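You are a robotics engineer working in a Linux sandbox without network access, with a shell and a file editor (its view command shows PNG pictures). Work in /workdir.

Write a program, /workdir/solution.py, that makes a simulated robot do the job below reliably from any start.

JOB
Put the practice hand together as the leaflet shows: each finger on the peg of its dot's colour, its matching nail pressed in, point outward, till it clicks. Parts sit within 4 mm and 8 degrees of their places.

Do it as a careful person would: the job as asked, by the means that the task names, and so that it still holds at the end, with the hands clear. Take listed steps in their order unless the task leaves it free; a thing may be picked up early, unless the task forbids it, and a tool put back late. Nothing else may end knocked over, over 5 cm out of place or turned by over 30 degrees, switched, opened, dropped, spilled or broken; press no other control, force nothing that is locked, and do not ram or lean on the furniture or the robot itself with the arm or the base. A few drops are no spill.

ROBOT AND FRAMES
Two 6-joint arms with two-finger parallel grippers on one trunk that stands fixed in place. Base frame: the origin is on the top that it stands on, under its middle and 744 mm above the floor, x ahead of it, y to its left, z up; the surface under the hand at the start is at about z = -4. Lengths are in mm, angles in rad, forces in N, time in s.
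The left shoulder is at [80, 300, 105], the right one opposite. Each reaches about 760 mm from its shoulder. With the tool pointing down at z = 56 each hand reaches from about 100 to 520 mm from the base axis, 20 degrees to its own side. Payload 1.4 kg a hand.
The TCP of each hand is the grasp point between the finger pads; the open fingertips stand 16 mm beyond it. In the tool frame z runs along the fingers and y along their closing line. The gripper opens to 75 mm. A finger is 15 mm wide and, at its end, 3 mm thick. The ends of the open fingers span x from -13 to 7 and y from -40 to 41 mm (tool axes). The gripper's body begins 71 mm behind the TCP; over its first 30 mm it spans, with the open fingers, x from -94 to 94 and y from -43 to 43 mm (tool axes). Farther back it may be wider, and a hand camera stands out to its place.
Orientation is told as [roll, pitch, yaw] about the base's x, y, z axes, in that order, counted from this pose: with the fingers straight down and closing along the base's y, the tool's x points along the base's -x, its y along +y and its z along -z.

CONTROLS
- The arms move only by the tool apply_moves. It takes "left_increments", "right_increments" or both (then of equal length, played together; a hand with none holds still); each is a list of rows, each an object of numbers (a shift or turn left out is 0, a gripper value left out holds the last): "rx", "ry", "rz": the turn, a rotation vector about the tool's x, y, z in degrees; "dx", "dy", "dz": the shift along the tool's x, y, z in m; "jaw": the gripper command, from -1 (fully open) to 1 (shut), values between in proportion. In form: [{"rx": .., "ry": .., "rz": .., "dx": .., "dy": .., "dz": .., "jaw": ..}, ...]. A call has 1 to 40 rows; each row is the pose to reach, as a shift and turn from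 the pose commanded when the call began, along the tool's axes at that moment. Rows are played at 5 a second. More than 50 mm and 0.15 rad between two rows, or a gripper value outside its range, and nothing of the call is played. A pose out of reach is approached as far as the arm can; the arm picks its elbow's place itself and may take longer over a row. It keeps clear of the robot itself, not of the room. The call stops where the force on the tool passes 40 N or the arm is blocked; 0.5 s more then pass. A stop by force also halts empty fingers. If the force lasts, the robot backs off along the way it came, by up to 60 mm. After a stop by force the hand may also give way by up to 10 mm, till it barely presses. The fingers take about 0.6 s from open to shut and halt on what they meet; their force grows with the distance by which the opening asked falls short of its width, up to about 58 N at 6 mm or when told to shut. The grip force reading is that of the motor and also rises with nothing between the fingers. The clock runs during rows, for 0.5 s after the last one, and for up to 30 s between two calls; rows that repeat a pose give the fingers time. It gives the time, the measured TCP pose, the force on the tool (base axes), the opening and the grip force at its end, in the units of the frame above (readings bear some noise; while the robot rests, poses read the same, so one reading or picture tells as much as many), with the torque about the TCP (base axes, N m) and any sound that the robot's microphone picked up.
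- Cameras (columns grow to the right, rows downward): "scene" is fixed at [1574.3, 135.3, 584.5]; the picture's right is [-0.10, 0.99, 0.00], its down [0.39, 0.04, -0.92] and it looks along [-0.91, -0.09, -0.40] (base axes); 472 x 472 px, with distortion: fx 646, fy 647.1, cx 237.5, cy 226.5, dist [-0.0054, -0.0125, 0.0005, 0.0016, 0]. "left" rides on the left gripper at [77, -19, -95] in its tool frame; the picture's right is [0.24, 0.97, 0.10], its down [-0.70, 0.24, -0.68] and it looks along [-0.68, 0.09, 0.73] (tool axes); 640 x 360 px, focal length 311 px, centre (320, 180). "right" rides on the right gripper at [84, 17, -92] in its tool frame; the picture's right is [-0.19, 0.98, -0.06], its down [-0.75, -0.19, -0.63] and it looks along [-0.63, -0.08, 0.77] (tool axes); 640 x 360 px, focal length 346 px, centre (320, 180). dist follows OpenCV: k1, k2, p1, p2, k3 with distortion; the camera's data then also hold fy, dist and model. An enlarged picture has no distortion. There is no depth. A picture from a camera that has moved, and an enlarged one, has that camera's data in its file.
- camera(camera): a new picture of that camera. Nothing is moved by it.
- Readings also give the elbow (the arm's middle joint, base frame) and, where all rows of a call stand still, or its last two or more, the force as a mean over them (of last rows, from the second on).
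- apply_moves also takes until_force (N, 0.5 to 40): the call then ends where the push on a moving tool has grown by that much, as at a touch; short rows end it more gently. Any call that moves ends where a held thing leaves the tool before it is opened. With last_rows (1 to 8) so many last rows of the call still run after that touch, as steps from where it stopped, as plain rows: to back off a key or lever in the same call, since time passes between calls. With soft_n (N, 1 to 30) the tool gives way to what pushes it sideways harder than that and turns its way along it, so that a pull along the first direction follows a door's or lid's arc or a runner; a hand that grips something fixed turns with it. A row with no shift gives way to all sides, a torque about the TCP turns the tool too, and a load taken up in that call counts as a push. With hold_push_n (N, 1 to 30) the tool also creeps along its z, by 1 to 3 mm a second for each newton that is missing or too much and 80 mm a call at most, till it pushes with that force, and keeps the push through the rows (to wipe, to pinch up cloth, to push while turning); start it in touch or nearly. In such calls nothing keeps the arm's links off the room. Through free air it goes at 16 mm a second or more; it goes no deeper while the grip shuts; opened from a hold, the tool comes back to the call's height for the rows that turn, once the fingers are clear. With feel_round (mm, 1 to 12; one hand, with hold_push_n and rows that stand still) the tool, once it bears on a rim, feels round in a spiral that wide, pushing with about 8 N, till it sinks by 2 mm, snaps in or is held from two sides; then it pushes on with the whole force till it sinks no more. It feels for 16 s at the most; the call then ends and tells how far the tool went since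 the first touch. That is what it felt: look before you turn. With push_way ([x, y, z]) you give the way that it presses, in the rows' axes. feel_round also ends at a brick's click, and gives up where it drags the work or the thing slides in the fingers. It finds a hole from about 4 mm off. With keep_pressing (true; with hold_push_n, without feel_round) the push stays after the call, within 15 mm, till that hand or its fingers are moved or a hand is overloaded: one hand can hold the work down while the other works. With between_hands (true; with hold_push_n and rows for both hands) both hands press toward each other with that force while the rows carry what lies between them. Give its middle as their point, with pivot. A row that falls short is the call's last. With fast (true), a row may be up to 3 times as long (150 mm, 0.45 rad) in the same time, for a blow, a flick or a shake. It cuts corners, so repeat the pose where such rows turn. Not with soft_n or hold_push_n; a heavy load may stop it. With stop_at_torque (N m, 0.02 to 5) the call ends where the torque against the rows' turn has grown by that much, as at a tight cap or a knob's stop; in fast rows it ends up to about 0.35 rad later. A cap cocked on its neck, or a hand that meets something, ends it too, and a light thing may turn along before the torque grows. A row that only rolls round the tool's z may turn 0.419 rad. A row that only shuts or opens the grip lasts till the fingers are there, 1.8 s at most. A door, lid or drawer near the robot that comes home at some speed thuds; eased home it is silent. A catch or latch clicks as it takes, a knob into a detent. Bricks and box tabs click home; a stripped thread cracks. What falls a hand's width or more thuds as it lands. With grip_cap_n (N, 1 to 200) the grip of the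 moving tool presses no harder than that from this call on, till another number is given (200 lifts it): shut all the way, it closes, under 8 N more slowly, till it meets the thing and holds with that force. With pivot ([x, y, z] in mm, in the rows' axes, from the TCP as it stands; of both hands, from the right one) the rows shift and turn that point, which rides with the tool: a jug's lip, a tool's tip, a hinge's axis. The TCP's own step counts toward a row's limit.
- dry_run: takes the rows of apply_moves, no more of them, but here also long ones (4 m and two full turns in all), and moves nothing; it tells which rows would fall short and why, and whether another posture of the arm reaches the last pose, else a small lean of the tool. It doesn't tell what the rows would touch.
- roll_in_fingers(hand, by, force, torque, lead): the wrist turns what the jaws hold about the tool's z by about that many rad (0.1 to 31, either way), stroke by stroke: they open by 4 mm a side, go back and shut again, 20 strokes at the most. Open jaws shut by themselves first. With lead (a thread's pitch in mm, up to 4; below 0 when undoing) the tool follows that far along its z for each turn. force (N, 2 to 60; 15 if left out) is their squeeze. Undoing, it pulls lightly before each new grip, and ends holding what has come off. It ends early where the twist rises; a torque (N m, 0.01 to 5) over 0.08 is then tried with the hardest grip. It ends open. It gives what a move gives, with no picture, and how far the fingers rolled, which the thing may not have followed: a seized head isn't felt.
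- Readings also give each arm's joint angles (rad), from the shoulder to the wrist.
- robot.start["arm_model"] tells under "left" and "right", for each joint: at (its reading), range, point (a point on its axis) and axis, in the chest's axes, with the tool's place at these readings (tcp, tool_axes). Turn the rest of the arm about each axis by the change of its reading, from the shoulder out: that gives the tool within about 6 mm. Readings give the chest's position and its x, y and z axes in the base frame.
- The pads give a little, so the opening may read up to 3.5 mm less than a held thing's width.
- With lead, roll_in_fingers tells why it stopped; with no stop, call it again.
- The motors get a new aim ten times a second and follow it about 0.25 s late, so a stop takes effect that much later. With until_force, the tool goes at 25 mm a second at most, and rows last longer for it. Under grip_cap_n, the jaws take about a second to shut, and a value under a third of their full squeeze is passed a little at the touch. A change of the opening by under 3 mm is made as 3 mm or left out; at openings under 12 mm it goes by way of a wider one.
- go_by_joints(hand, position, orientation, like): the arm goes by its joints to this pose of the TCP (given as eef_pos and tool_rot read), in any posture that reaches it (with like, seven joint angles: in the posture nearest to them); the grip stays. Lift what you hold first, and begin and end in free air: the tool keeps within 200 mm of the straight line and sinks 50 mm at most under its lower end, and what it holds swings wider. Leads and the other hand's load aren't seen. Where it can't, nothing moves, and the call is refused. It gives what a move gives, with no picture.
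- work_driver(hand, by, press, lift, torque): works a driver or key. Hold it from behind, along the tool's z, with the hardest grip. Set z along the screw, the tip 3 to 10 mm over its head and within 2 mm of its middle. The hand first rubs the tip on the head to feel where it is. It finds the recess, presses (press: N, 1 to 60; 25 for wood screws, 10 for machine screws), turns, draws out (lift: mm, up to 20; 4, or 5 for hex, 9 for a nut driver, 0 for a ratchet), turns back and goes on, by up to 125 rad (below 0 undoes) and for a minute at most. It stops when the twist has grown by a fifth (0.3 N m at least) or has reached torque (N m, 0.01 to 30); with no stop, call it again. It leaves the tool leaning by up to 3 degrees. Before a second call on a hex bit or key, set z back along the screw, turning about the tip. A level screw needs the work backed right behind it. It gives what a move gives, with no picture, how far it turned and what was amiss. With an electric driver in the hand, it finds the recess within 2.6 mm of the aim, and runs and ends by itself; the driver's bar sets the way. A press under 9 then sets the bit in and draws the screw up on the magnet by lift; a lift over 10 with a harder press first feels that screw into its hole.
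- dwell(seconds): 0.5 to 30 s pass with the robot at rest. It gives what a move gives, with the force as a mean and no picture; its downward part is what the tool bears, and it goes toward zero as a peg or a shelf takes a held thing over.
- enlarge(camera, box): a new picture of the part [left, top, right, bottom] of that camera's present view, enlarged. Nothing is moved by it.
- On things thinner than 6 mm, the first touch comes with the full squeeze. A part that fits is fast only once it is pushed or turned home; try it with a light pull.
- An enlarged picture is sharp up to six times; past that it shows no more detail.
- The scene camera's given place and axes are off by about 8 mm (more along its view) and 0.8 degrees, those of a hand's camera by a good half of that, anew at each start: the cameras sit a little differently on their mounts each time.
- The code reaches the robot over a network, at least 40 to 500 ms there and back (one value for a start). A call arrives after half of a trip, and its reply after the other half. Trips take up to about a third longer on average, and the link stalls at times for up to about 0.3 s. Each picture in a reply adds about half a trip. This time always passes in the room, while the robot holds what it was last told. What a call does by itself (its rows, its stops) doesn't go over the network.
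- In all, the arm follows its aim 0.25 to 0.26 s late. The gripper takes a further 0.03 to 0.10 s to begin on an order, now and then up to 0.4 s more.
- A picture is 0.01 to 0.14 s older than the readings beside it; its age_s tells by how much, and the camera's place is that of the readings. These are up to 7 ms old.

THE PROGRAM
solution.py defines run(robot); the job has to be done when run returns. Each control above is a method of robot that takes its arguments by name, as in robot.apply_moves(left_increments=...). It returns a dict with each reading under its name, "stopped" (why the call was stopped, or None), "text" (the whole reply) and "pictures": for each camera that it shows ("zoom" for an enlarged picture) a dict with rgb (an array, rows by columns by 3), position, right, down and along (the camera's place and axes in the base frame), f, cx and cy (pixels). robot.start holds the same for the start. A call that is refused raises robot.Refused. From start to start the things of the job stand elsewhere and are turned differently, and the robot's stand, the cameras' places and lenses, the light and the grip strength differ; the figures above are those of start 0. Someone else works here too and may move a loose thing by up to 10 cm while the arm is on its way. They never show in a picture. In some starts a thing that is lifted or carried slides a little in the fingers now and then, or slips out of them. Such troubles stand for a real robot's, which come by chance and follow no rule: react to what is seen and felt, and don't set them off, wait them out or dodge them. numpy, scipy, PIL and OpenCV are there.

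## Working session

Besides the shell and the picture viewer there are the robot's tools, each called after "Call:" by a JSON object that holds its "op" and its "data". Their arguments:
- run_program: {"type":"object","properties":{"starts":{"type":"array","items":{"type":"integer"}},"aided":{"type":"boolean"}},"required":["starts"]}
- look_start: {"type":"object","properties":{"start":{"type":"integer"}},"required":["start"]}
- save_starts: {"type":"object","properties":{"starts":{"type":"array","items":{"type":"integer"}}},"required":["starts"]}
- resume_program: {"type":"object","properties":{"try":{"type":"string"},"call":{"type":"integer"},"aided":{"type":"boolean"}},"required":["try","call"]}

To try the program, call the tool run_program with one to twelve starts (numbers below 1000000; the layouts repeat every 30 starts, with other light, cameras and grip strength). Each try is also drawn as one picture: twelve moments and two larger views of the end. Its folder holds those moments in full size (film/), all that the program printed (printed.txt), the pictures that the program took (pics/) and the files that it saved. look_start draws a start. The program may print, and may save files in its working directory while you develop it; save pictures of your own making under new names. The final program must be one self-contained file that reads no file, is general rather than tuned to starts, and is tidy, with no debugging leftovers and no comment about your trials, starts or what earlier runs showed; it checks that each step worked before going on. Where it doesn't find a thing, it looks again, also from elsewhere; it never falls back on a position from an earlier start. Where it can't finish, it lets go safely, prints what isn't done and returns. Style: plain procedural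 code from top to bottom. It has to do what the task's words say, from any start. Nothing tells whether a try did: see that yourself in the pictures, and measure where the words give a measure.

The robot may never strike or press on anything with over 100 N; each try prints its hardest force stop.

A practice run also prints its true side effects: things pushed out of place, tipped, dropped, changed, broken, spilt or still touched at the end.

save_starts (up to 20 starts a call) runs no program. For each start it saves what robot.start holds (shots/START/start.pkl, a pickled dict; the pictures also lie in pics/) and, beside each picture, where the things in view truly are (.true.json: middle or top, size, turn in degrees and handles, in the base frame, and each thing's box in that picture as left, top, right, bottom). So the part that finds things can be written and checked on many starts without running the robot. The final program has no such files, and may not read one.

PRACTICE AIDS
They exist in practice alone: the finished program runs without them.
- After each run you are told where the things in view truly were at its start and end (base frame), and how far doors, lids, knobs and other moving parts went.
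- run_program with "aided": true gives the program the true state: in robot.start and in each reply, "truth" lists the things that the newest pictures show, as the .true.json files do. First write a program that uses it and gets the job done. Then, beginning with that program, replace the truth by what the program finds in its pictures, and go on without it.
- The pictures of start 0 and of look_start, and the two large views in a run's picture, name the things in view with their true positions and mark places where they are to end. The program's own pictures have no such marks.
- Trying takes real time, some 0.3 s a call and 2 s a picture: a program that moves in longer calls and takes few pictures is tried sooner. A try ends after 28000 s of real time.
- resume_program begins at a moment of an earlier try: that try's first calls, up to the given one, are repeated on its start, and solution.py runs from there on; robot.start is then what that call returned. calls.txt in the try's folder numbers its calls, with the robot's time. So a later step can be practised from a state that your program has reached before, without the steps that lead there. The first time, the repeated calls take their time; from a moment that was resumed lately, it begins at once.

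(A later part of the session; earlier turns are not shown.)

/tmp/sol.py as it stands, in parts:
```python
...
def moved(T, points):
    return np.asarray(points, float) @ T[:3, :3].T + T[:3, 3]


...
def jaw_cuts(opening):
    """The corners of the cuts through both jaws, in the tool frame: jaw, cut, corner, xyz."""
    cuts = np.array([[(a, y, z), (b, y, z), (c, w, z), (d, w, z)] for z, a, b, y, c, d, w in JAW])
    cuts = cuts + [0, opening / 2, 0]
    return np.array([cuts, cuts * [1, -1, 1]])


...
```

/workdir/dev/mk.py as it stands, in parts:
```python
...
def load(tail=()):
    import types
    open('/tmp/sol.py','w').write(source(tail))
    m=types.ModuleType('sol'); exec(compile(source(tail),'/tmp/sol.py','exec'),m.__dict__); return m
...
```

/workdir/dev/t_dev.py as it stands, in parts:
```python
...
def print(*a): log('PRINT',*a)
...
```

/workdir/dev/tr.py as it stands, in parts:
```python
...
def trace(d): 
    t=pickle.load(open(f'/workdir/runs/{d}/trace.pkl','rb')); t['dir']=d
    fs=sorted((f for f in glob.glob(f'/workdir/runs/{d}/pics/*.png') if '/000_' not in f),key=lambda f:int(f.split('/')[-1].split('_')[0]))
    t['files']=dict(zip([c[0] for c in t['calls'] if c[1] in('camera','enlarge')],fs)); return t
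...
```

```bash
cd /workdir/dev; grep -n "shut, wide" -A7 core/60_plan.py; cd ..; python3 dev/calls.py 023_start90 95 110 "practice middle finger" | cut -c1-150 | tail -7;  python3 dev/calls.py 023_start90 120 300 "practice middle finger" | grep cam | cut -d' ' -f3- | uniq; grep -E "PRINT" runs/023_start90/log.txt | cut -c1-80| head -8; cd dev; python3 tr.py 023_start90 1 101 128
```

```text
40:        shut, wide = (moved(tool, jaw_cuts(opening)[:, 0]) for opening in (15, span(name, tool) + 8))
41-        bite = ((moved(tool, (0, 0, JAW_TIP)) - shut) @ face[:3, 2]).max(1).min()
42-        wanted = 7.5 if sort == 'finger' else 4 if abs(face[0, 2]) > 0.5 else max(0.8 + 3 * abs(tool[1, 2]), 1.2)
43-        sink, fall = -tool[:3, 2] @ face[:3, 2], max(-tool[:3, 2] @ up, 0.1)
44-        depth = min((wanted - bite) / sink, ((wide @ up).min() - floor) / fall, 6)
45-        if fall > 0.4 and bite + depth * sink > (-3.5 if sort == 'finger' else -0.6 if up[2] > 0.9 else -2):
46-            yield grip_cost(name, tool), tool @ at(z=depth)
47-
103 app r [ 725.4 -111.5   23.5] w 35.1 F [-8.2, -1.4, -1.2] ('middle finger', [763, -98, 5], 114, 0)
104 app r [ 725.4 -111.5   24. ] w 35.1 F [-1.4, 0.1, -0.6] ('middle finger', [763, -98, 5], 114, 0)
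105 app r [ 730.  -109.5   37.1] w 0.0 F [-0.9, -0.7, -0.4] ('middle finger', [775, -80, 5], 92, 0)
106 app r [ 728.9 -107.7   58.4] w 0.0 F [-9.8, -2.4, -1.3] ('middle finger', [775, -80, 5], 92, 0)
107 app r [ 729.1 -109.    58.6] w 74.9 F [-0.5, -0.1, 0.4] ('middle finger', [775, -80, 5], 92, 0)
108 app r [ 657.  -157.1  120.8] w 74.9 F [2.7, 0.8, 0.9] ('middle finger', [775, -80, 5], 92, 0)
109 cam ('middle finger', [775, -80, 5], 92, 0)
('middle finger', [775, -80, 5], 92, 0)
('middle finger', [776, -80, 5], 93, 0)
('middle finger', [799, -54, 5], 131, 0)
 105  110.4 PRINT the jaws have missed the teal finger
 132  144.6 PRINT the jaws have missed the teal finger
 160  177.7 PRINT a place is out of the right arm's reach
 174  192.3 PRINT the jaws have missed the teal finger
 202  229.0 PRINT the jaws have missed the teal finger
 215  236.6 PRINT no hand can take the teal finger
 226  246.1 PRINT no hand can take the teal finger
 238  264.4 PRINT no hand can take the teal finger
101 ['teal finger']
128 ['teal finger']
```

View /workdir/pics/m.png

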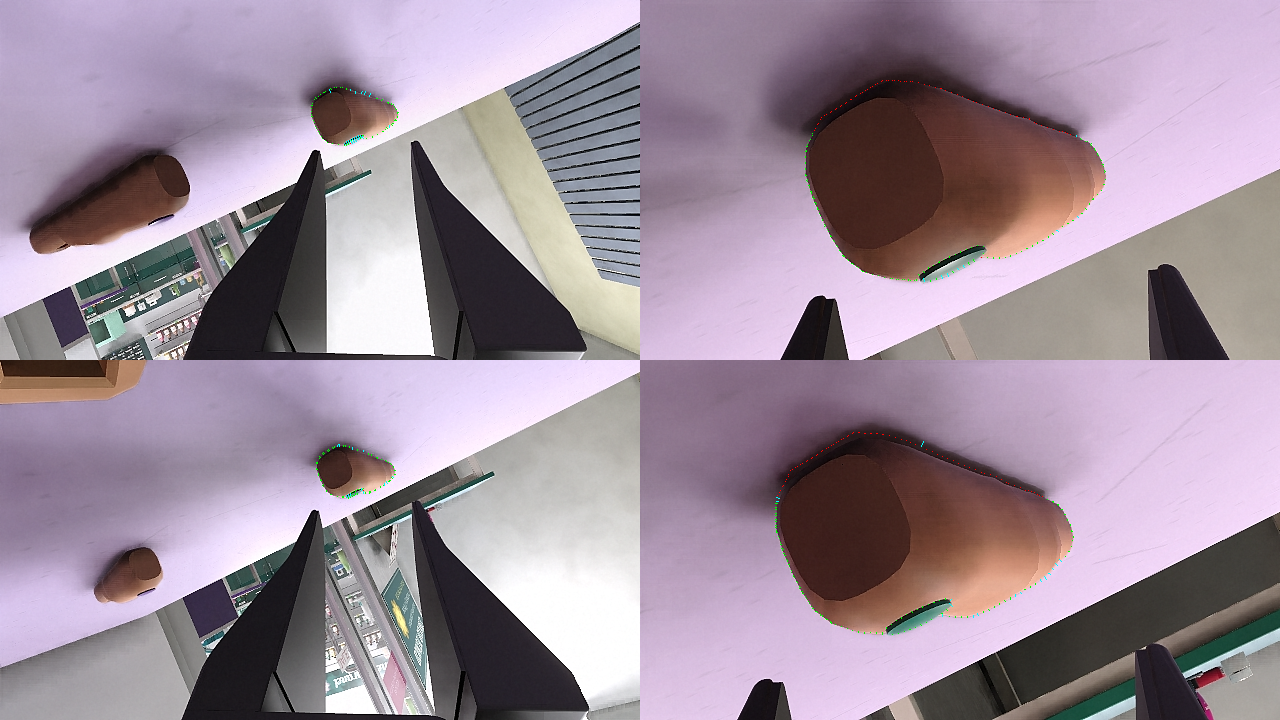

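```bash
cd /workdir/dev; cat > tq.py <<'E'
# outcome of tilted grips
import glob,pickle,sys,numpy as np,mk
S=mk.load(); R={}
for f in sorted(sum((glob.glob(f'/workdir/runs/{b}_*/trace.pkl') for b in sys.argv[1:]),[])):
    t=pickle.load(open(f,'rb')); L=open(f.replace('trace.pkl','log.txt')).read().split('\n'); P=[s for s in t['snaps'] if s['kind']=='plan']; I=[i for i,l in enumerate(L) if 'STEP' in l]+[len(L)]
    for s,i,j in zip(P,I,I[1:]):
        if s['args'][0]!='pick': continue
        _,n,h,g=s['args']; side,skew,pitch=(int(round(np.degrees(np.arcsin(abs(v))))) for v in (g[2,1],g[1,1],g[1,2])); pr=[l for l in L[i:j] if 'PRINT' in l]
        low=S.moved(g,S.jaw_cuts(15)[:,0])[...,2].min(1).max()
        o='ok' if not pr else 'MISS' if 'missed' in pr[0] else 'slip' if 'left the tool' in pr[0] else 'noshow' if 'does not show' in pr[0] else None
        if o and (side>5 or skew>20 or pitch>35): R.setdefault((n.split()[1],side,skew,pitch//20*20,round(low)),[]).append(o+('' if o=='ok' and side<25 else f.split('/')[3][9:]))
for k in sorted(R): print(k,' '.join(R[k]))
E
python3 tq.py 019 '02*'
```

```text
('finger', 0, 0, 40, 3) ok ok ok
('finger', 10, 0, 0, 7) noshow33 ok ok
('finger', 10, 0, 0, 8) ok
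('finger', 10, 44, 0, 12) MISS83 MISS83
('finger', 10, 44, 20, 12) MISS63
('finger', 21, 0, 20, 12) ok
('finger', 21, 14, 40, 6) MISS30 MISS30
('finger', 21, 14, 40, 13) MISS90 MISS90 MISS90 MISS90
('finger', 21, 14, 40, 14) ok
('finger', 90, 0, 0, 18) ok106
('finger', 90, 0, 0, 19) ok70
('nail', 10, 0, 0, 6) ok ok ok ok ok ok ok ok ok
```

```bash
cd /workdir/dev; wc -l core/*.py; cat core/10_base.py core/20_shapes.py core/30_arm.py
```

```text
   84 core/10_base.py
  134 core/20_shapes.py
  176 core/30_arm.py
  220 core/40_outline.py
  253 core/45_search.py
  154 core/50_room.py
   82 core/55_move.py
  160 core/60_plan.py
  112 core/70_look.py
  249 core/80_work.py
   95 core/90_run.py
 1719 total
"""Put the practice hand together: five fingers on their pegs, then five nails into the tips.

The hand cameras find the things by their colours and measure them by their outlines. One Kalman
filter holds where the things lie, how large they are and how far the arms' readings are off, so
the arms are steered in true places. The world frame is the base frame with z = 0 on the table.
"""
import functools
import itertools
import re

import cv2
import numpy as np
from scipy.spatial import ConvexHull
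from scipy.spatial.distance import cdist
from scipy.spatial.transform import Rotation

HANDS = ('left', 'right')
COLOURS = ('teal', 'blue', 'yellow', 'purple', 'red')  # in the order of the leaflet's steps
UP = np.array([0.0, 0.0, 1.0])
DOWN = np.diag([-1.0, 1.0, -1.0, 1.0])  # the tool pointing straight down

ARMS = {}  # hand -> its geometry, its last command and its last readings
THINGS = {}  # name -> what carries it, its pose on that, and its shape
BELIEF = {}  # the filter: mean 'x', covariance 'cov', and each unknown's 'slot' in them
MISSING = {}  # the things that have to be looked for, and how often that was done in vain
DONE = set()  # the parts that sit in their seats
TRIED = []  # the poses that the hands have gone for with the present part
SOUNDS = []  # what has been heard
CHANCE = np.random.default_rng(0)


# ---------------------------------------------------------------- geometry

def pose(rotation, position):
    T = np.eye(4)
    T[:3, :3], T[:3, 3] = rotation, position
    return T


def twist(d):
    """The pose given by a shift and a rotation vector."""
    return pose(cv2.Rodrigues(np.array(d[3:], float))[0], d[:3])


def untwist(T):
    return np.r_[T[:3, 3], Rotation.from_matrix(T[:3, :3]).as_rotvec()]


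def how_far(A, B):
    """The distance and the angle between two poses."""
    return np.linalg.norm(untwist(np.linalg.solve(A, B)).reshape(2, 3), axis=1)


def at(x=0.0, y=0.0, z=0.0, yaw=0.0):
    return twist([x, y, z, 0, 0, yaw])


def turn(axis, angle):
    return twist(np.eye(6)[3 + axis] * angle)


def scaled(factor):
    return np.diag([factor, factor, factor, 1.0])


def rigid(T):
    """The pose without its scale."""
    return T @ scaled(1 / np.linalg.norm(T[:3, 0]))


def moved(T, points):
    return np.asarray(points, float) @ T[:3, :3].T + T[:3, 3]


def heading(T):
    return np.arctan2(-T[0, 1], T[1, 1])


def unit(v):
    return v / np.linalg.norm(v)


def other_hand(hand):
    return HANDS[hand == HANDS[0]]
# ---------------------------------------------------------------- the kit's shapes, at size 1
# A finger's origin is the mouth of its socket, a nail's the end of its tab; both point along -y.

PAINT = {'table': (170, 145, 185), 'black': (45, 45, 48), 'jaw': (40, 40, 42),
         'skin': (210, 150, 110), 'slot': (80, 41, 27), 'grey': (185, 185, 185),
         'dim': (125, 122, 122), 'white': (220, 215, 210), 'red': (190, 25, 30), 'yellow': (220, 175, 25),
         'teal': (25, 150, 135), 'blue': (35, 70, 190), 'purple': (95, 35, 160)}
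PAINTS = list(PAINT)
FINGER = {'teal': (95.5, 9.82, 51.1), 'blue': (88.5, 9.39, 47.6), 'yellow': (83.5, 9.6, 45.1),
          'purple': (69.5, 8.54, 37.8), 'red': (65.5, 11.22, 35.7)}  # length, half width, knuckle
NAIL = {'teal': 7.5, 'blue': 7.16, 'yellow': 7.35, 'purple': 6.51, 'red': 8.56}  # half width
PEG = {'teal': (-2.13, -11.95, 5), 'blue': (-26.66, -8.91, -9), 'yellow': (22.37, -6.74, 19),
       'purple': (-50.27, -0.57, -25), 'red': (44.26, 36.66, 52)}  # x, y, degrees on the board
PLATE_TOP, PEG_HEIGHT, STAND_FLOOR = 12.0, 11.05, 13.3
SOCKET_FROM_ROOT, SLOT_FROM_TIP, NAIL_BED, TAB_LENGTH = 12.6, 10.5, 12.0, 5.0
FINGER_TOP, NAIL_TOP = 20.9, 9.1
FINGER_SECTION = [(.452, 0), (.787, .1), (.956, .248), (1, .555), (.943, .768), (.785, .902), (.427, 1)]
NAIL_SECTION = [(.666, 0), (.958, .222), (1, .592), (.937, .774), (.666, .941), (.235, 1)]
NAIL_RINGS = [(8, .52, 5.18, 7.98), (6.3, .839, 5, 8.68), (2.3, 1, 5, 9.08), (-7.7, 1, 5, 9.1),
              (-14.75, .823, 4.9, 8.56), (-19.8, .522, 5.08, 7.75), (-21.8, .252, 5.34, 7.07)]
PALM = [(-44.5, 14.6, 14.8), (-55.2, 21.2, 18.5), (-56.2, 48.8, 18.6), (-40.4, 101.4, 16.8),
        (8.1, 99.8, 15.2), (28.6, 67.3, 21.6), (26.4, 14.7, 15.2), (-48.3, 14.6, 25.5),
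        (-55.9, 21.7, 27.6), (-56.4, 38, 31.1), (-54.8, 61.4, 33.4), (-47.5, 78.6, 37.2),
        (-40.1, 101.4, 36), (11.3, 102.6, 36.4), (26.5, 67.5, 37.3), (28.1, 40.1, 31.9),
        (26.8, 20, 30.4), (30.3, 14.7, 26.1), (-12.8, 14.7, 30.8), (-44.5, 18.6, 33.7),
        (17.5, 17.4, 32.8), (-11.7, 22.9, 36.7), (-48.3, 49.1, 39.4), (14.6, 50.2, 39.9),
        (-12, 60, 44.3), (-31.8, 102.2, 46.2), (1.2, 99.5, 47.9)]
STEP_PANEL = np.array([(-174, 200), (-105, 190), (-125, 134), (-196, 146)])
PANELS = [('black', [(80, 16), (172, 16), (172, 105), (80, 105)]), ('black', STEP_PANEL),
          ('black', [(-58.6, 109), (38.4, 95.5), (9.4, 17), (-89.6, 36)])]  # x, z on the leaflet's face
PANELS += [('dim', STEP_PANEL + shift) for shift in ((100, 0), (201, 0), (302, 0), (-5, -113))]
# Cuts through a jaw: z; back x, front x and y of its inner face; the same of its outer face.
JAW = [(16.3, -5, 3.7, .56, -5, 5.64, 2.19), (14.72, -5.7, 6.01, -.06, -6, 6.11, 3),
       (-11.77, -29.11, 11, .75, -25, 6.18, 7.68), (-26.96, -42.97, 8.2, 1.9, -36, 6.52, 13.7),
       (-53.87, -67.89, 10.77, 3.43, -55, 6.27, 25.18), (-66, -78, -20, 4.8, -75, -1.6, 29.8)]
JAW_TIP = 16.3


def solid(corners, paint, trust=0.0, lead=0.0):
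    """A convex piece. Its outline weighs `trust` in a fit; it shows through `lead` mm of cover."""
    corners = np.asarray(corners, float)
    faces = np.unique(ConvexHull(corners).equations.round(5), axis=0)
    return dict(corners=corners, faces=faces, paint=PAINTS.index(paint), trust=trust, lead=lead)


def block(*levels):
    """The corners of stacked rectangles, each given as half width, half length and height."""
    return np.array([(i * x, j * y, z) for x, y, z in levels for i in (-1, 1) for j in (-1, 1)])


def rounded_block(x, y, low, high, radius):
    ways = np.array([unit(np.array(w)) for w in itertools.product((0, 1), repeat=3) if any(w)])
    corner = np.array([x, y, (high - low) / 2]) - radius + radius * ways
    return np.vstack([corner * s for s in itertools.product((-1, 1), repeat=3)]) + [0, 0, (low + high) / 2]


def rings(section, half_width, rows):
    """Cuts through a part, each given as y, share of the width, and lowest and highest z."""
    x, t = np.vstack([section, np.array(section) * [-1, 1]]).T
    return [np.c_[x * share * half_width, x * 0 + y, low + t * (high - low)] for y, share, low, high in rows]


def seat_of(name):
    """The thing that takes this finger or nail, and the part's pose on it."""
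    colour, kind = name.split()
    if kind == 'finger':
        x, y, degrees = PEG[colour]
        return 'board', at(x, y, PLATE_TOP, np.radians(degrees))
    y = SOCKET_FROM_ROOT + SLOT_FROM_TIP - FINGER[colour][0]
    return colour + ' finger', at(0, y, NAIL_BED - TAB_LENGTH)


def on_leaflet(x, z):
    return np.array([x, z * np.tan(np.pi / 6) - 99, z])


def finger_shape(colour):
    length, half_width, knuckle = FINGER[colour]
    rows = [(0, .732, 2.12, 16.88), (3.53, .944, 0, 19.72), (11.54, 1, 0, 20.73), (26.13, .943, 0, 18.91),
            (knuckle - 4.94, .915, 0, 18), (knuckle, .963, 0, 18.6), (knuckle + 4.25, .886, 0, 17),
            (length - 21.3, .867, 0, 15.45), (length - 18.9, .847, 0, 12.05), (length - 5, .81, 0, 12.05),
            (length - 1.5, .64, 1.07, 11.08), (length, .378, 3.08, 9.06)]
    cuts = rings(FINGER_SECTION, half_width, [(SOCKET_FROM_ROOT - r[0],) + r[1:] for r in rows])
    a = np.arange(20) * np.pi / 10
    dot = [(4.18 * np.cos(t), SOCKET_FROM_ROOT - 11.5 + 4.18 * np.sin(t), z)
           for t in a for z in (FINGER_TOP - .63, FINGER_TOP)]
    slot = block((2.34, 4.84, 11.08), (2.34, 4.84, 11.1)) + [0, seat_of(colour + ' nail')[1][1, 3], 0]
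    pieces = [solid(np.vstack(pair), 'skin', .6) for pair in zip(cuts, cuts[1:])]
    pieces += [solid(dot, colour, 1, 2), solid(slot, 'slot', .6, 3)]
    rough = [np.vstack([cuts[k][[0, 2, 4, 6, 7, 9, 11, 13]] for k in part]) for part in ((0, 2, 7), (8, 9, 11))]
    return pieces, [solid(corners, 'skin') for corners in rough]


def shape_of(name):
    """A thing's pieces as the cameras see them, and as the arms keep clear of them."""
    colour, kind = name.split()[0], name.split()[-1]
    if kind == 'finger':
        return finger_shape(colour)
    if kind == 'nail':
        pieces = [solid(np.vstack(rings(NAIL_SECTION, NAIL[colour], NAIL_RINGS)), colour, 1),
                  solid(block((1.4, 3.9, 0), (2, 4.5, 1.2), (2, 4.5, TAB_LENGTH)), 'white', .5)]
        rough = rings([(1, 0), (1, 1)], NAIL[colour], NAIL_RINGS[::2])
        return pieces, [solid(np.vstack(rough), colour), pieces[1]]
    if kind == 'board':
        peg = block((3.04, 8.04, 0), (3.04, 8.04, 9), (1.86, 6.86, PEG_HEIGHT))
        pegs = [solid(moved(seat_of(c + ' finger')[1], peg), c, 1) for c in COLOURS]
        palm = solid(PALM, 'skin', .1)
        pieces = [solid(rounded_block(103, 115, 2.1, PLATE_TOP, 2.85), 'black', .4),
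                  solid(rounded_block(32.2, 7.1, PLATE_TOP, 52.1, 5.7) + [-14.1, 106.2, 0], 'white', .1)]
        rough = [solid(block((103, 115, 0), (103, 115, PLATE_TOP)), 'black'),
                 solid(block((32, 7, 0), (32, 7, 52)) + [-14, 106, 0], 'white')]
        return pieces + pegs + [palm], rough + pegs + [palm]
    if kind == 'holder':
        plate = solid(rounded_block(45, 97.5, 0, 5.1, 1.3), 'grey', .3)
        return [plate], [solid(block((45, 97.5, 0), (45, 97.5, 5), (40, 84, 23)), 'grey')]
    tent = np.array([(x, y, z) for x in (-210, 210) for y, z in ((-99, 0), (54, 265), (96, 0))])
    panels = [solid([on_leaflet(x, z) - (0, d, 0) for x, z in corners for d in (0, .1)], paint, .1, 2)
              for paint, corners in PANELS]
    return [solid(tent, 'white', .05)] + panels, [solid(tent * [1.04, 1.08, 1.05], 'white')]


def jaw_cuts(opening):
    """The corners of the cuts through both jaws, in the tool frame: jaw, cut, corner, xyz."""
    cuts = np.array([[(a, y, z), (b, y, z), (c, w, z), (d, w, z)] for z, a, b, y, c, d, w in JAW])
    cuts = cuts + [0, opening / 2, 0]
    return np.array([cuts, cuts * [1, -1, 1]])


@functools.lru_cache(8)
def jaw_shape(opening):
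    return [solid(np.vstack(pair), 'jaw', 1.0 if pair[1][0, 2] > -60 else 0.0)
            for jaw in jaw_cuts(opening) for pair in zip(jaw, jaw[1:])]


# ---------------------------------------------------------------- the arms
# A posture is: azimuth, shoulder (from upright), elbow, wrist pitch, wrist side, roll.

USEFUL_RANGE = [-2, -0.4, 0.2, -2, -1.4, -3], [2, 2, 3, 2, 1.4, 3]  # elbow bent, hand over the table


def read_tool(reply, hand):
    rotation = Rotation.from_euler('xyz', reply[hand + '_tool_rot']).as_matrix()
    return pose(rotation, reply[hand + '_eef_pos']) @ DOWN


def describe_arm(start, hand):
    model = start['arm_model'][hand]
    lift = np.array([0, 0, start['chest position'][2]])
    point, axis = np.array(model['point']) + lift, np.array(model['axis'])
    tool = pose(np.array(model['tool_axes']).T, np.array(model['tcp']) + lift)
    wrist = point[6] + axis[6] * ((point[5] - point[6]) @ axis[6])
    arm = dict(foot=np.r_[point[0, :2], point[1, 2]], out=np.linalg.norm(point[1, :2] - point[0, :2]),
               lengths=np.linalg.norm([point[3] - point[1], point[4] - point[3], wrist - point[4]], axis=1),
               wrist=moved(np.linalg.inv(tool), wrist))
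    used = [0, 1, 3, 4, 5, 6]
    sense = np.sign([axis[0, 2], 1, 1, 1, axis[5] @ np.cross(wrist - point[4], axis[4]), -axis[6] @ tool[:3, 2]])
    room = np.array(model['range'])[used] - np.array(model['at'])[used, None]
    arm['range'] = np.clip(np.sort(posture(arm, tool)[:, None] + sense[:, None] * room).T, *USEFUL_RANGE).T
    picture = start['pictures'][hand]
    axes = Rotation.from_matrix(np.c_[picture['right'], picture['down'], picture['along']]).as_matrix()
    arm['mount'] = np.linalg.inv(read_tool(start, hand)) @ pose(axes, picture['position'])
    return dict(arm, lens=lens_of(picture))


def posture(arm, tool, stretch=False):
    """The posture in which the arm reads this tool pose. If it is too far: None, or the arm stretched."""
    wrist = moved(tool, arm['wrist']) - arm['foot']
    azimuth = np.arctan2(wrist[1], wrist[0])
    flat = at(yaw=-azimuth)[:3, :3]
    (r, _, z), (x, _, along) = flat @ wrist, (flat @ tool[:3, :3]).T
    upper, fore, neck = arm['lengths']
    side, slope = np.arcsin(np.clip(along[1], -1, 1)), np.pi - np.arctan2(along[0], -along[2])
    r, z = r - arm['out'] - neck * np.sin(slope), z - neck * np.cos(slope)
    span = np.hypot(r, z)
    if stretch:
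        span = np.clip(span, abs(upper - fore) + 0.01, upper + fore - 0.01)
    if not abs(upper - fore) < span < upper + fore:
        return None
    shoulder = np.arctan2(r, z) - np.arccos((upper ** 2 + span ** 2 - fore ** 2) / (2 * upper * span))
    elbow = np.pi - np.arccos((upper ** 2 + fore ** 2 - span ** 2) / (2 * upper * fore))
    x = x @ (turn(1, slope) @ turn(0, -side))[:3, :3]
    return np.array([azimuth, shoulder, elbow, slope - shoulder - elbow, side, np.arctan2(-x[1], x[0])])


def skeleton(arm, q):
    """The tool pose of a posture, and a point on each joint's axis with that axis."""
    T = at(*arm['foot'], q[0])
    points, axes = [T[:3, 3]], [T[:3, 2]]
    T = T @ at(arm['out'])
    for angle, length in zip(q[1:4], arm['lengths']):
        points.append(T[:3, 3])
        axes.append(T[:3, 1])
        T = T @ twist([length * np.sin(angle), 0, length * np.cos(angle), 0, angle, 0])
    T = T @ turn(0, -q[4])
    tool = T @ at(yaw=-q[5]) @ at(*-arm['wrist'])
    return tool, np.array(points + [T[:3, 3]] * 2), np.array(axes + [-T[:3, 0], -T[:3, 2]])


def weight_torque(points, axes, place):
    """The torque on each joint, in N m, of one newton that pulls down at a place."""
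    lever = place - points
    return (lever[:, 0] * axes[:, 1] - lever[:, 1] * axes[:, 0]) / 1000


def true_skeleton(hand, q, x=None):
    """Where the arm truly is when it reads this posture."""
    arm, error = ARMS[hand], unknowns(hand, x)
    tool, points, axes = skeleton(arm, q)
    loads = ((1, 10, (points[1] + points[2]) / 2), (2, 10, (points[2] + points[3]) / 2),
             (3, 4, points[4]), (5, 8, moved(tool, (-35, 0, -100))))
    torque = sum(n * weight_torque(points, axes, place) * (np.arange(6) <= joint) for joint, n, place in loads)
    tool, points, axes = skeleton(arm, q + error[JOINTS] + np.repeat(FLEX + error[SAG], 3) * torque)
    stand = at(*arm['foot']) @ twist(error[BASE]) @ at(*-arm['foot'])
    return stand @ tool @ twist(error[WOBBLE]), moved(stand, points), axes


def within_range(arm, q, spare):
    return q is not None and (q > arm['range'][:, 0] + spare).all() and (q < arm['range'][:, 1] - spare).all()


def reach(hand, tool, spare=0.04):
    """The posture that truly puts the tool at a pose, or None if the joints cannot take it."""
    arm, guess = ARMS[hand], tool
    if np.linalg.norm(moved(tool, arm['wrist']) - arm['foot']) > arm['out'] + arm['lengths'].sum() + 25:
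        return None
    for _ in range(3):
        q = posture(arm, guess, stretch=True)
        if not within_range(arm, q, -0.25):
            return None
        guess = tool @ np.linalg.inv(true_skeleton(hand, q)[0]) @ guess
    q = posture(arm, guess)
    return q if within_range(arm, q, spare) else None


# ---------------------------------------------------------------- what is believed

# An arm's unknown errors: joint zeros, stand, sag, camera bracket, and what is left in one posture.
JOINTS, BASE, SAG, LENS, WOBBLE = slice(0, 6), slice(6, 12), slice(12, 14), slice(14, 20), slice(20, 26)
FLEX = np.array([0.001, 0.014])  # rad per N m, of the large joints and of the wrist
WOBBLE_SPREAD = [.4, .4, .3, .002, .002, .0025]
ARM_SPREAD = ([.01, .012, .012, .045, .03, .04] + [10, 6, 8, .005, .017, .004] + [.0004, .003]
              + [4.5, 4.5, 6, .004, .004, .004] + WOBBLE_SPREAD)
PARTS = [colour + kind for kind in (' finger', ' nail') for colour in COLOURS]
NAMES = ['board', 'holder', 'leaflet'] + PARTS
SHAPES = {name: shape_of(name) for name in NAMES}


def begin_belief():
    spreads = {'left': ARM_SPREAD, 'right': ARM_SPREAD, 'size': [.05, .05], **{name: [0] * 6 for name in NAMES}}
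    ends = np.cumsum([len(s) for s in spreads.values()])
    BELIEF['slot'] = {key: np.arange(end - len(s), end) for (key, s), end in zip(spreads.items(), ends)}
    BELIEF['x'] = np.zeros(ends[-1])
    BELIEF['cov'] = np.diag(np.concatenate(list(spreads.values())) ** 2)
    BELIEF.update(floor=TALLEST, table=[], unseen=np.ones(len(SPOTS)))
    for record in (THINGS, DONE, TRIED, SOUNDS):
        record.clear()
    MISSING.update(dict.fromkeys(NAMES, 0))


def unknowns(key, x=None):
    return (BELIEF['x'] if x is None else x)[BELIEF['slot'][key]]


def size_of(name, x=None):
    """The kit has one size, the leaflet another."""
    return 1 + unknowns('size', x)[int(name == 'leaflet')]


def restart(slot, spread):
    BELIEF['x'][slot] = BELIEF['cov'][slot] = BELIEF['cov'][:, slot] = 0
    BELIEF['cov'][slot, slot] = np.square(spread)


def put(name, parent, local, spread):
    """Believe that a thing has this pose on the table (parent None), on a thing or in a hand."""
    THINGS[name] = dict(parent=parent, local=local)
    restart(BELIEF['slot'][name], 0)
    loosen(name, spread)


def loosen(name, spread):
    """Allow for shifts and turns of a thing: in the axes of the tool that holds it, or across, along and up."""
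    slot, parent, local = BELIEF['slot'][name], THINGS[name]['parent'], THINGS[name]['local']
    axes = np.kron(np.eye(2), (local if parent in HANDS else at(yaw=-heading(local)) @ local)[:3, :3])
    BELIEF['cov'][np.ix_(slot, slot)] += axes.T * np.square(spread) @ axes


def local_pose(name, x=None):
    return THINGS[name]['local'] @ twist(unknowns(name, x))


def place_of(name, x=None):
    """The map from the shape of a hand or a thing to the world: its pose, with the kit's size."""
    if name in HANDS:
        return true_skeleton(name, ARMS[name]['q'], x)[0]
    parent = THINGS[name]['parent']
    T = place_of(parent, x) @ local_pose(name, x) if parent else local_pose(name, x)
    return T if parent in NAMES else T @ scaled(size_of(name, x))


def carriers(name):
    """The thing itself and all that carries it."""
    return [name] + carriers(THINGS[name]['parent']) if name in THINGS else [name] if name else []


def riders(name):
    """The thing itself and all that it carries."""
    return [other for other in THINGS if name in carriers(other)]
```

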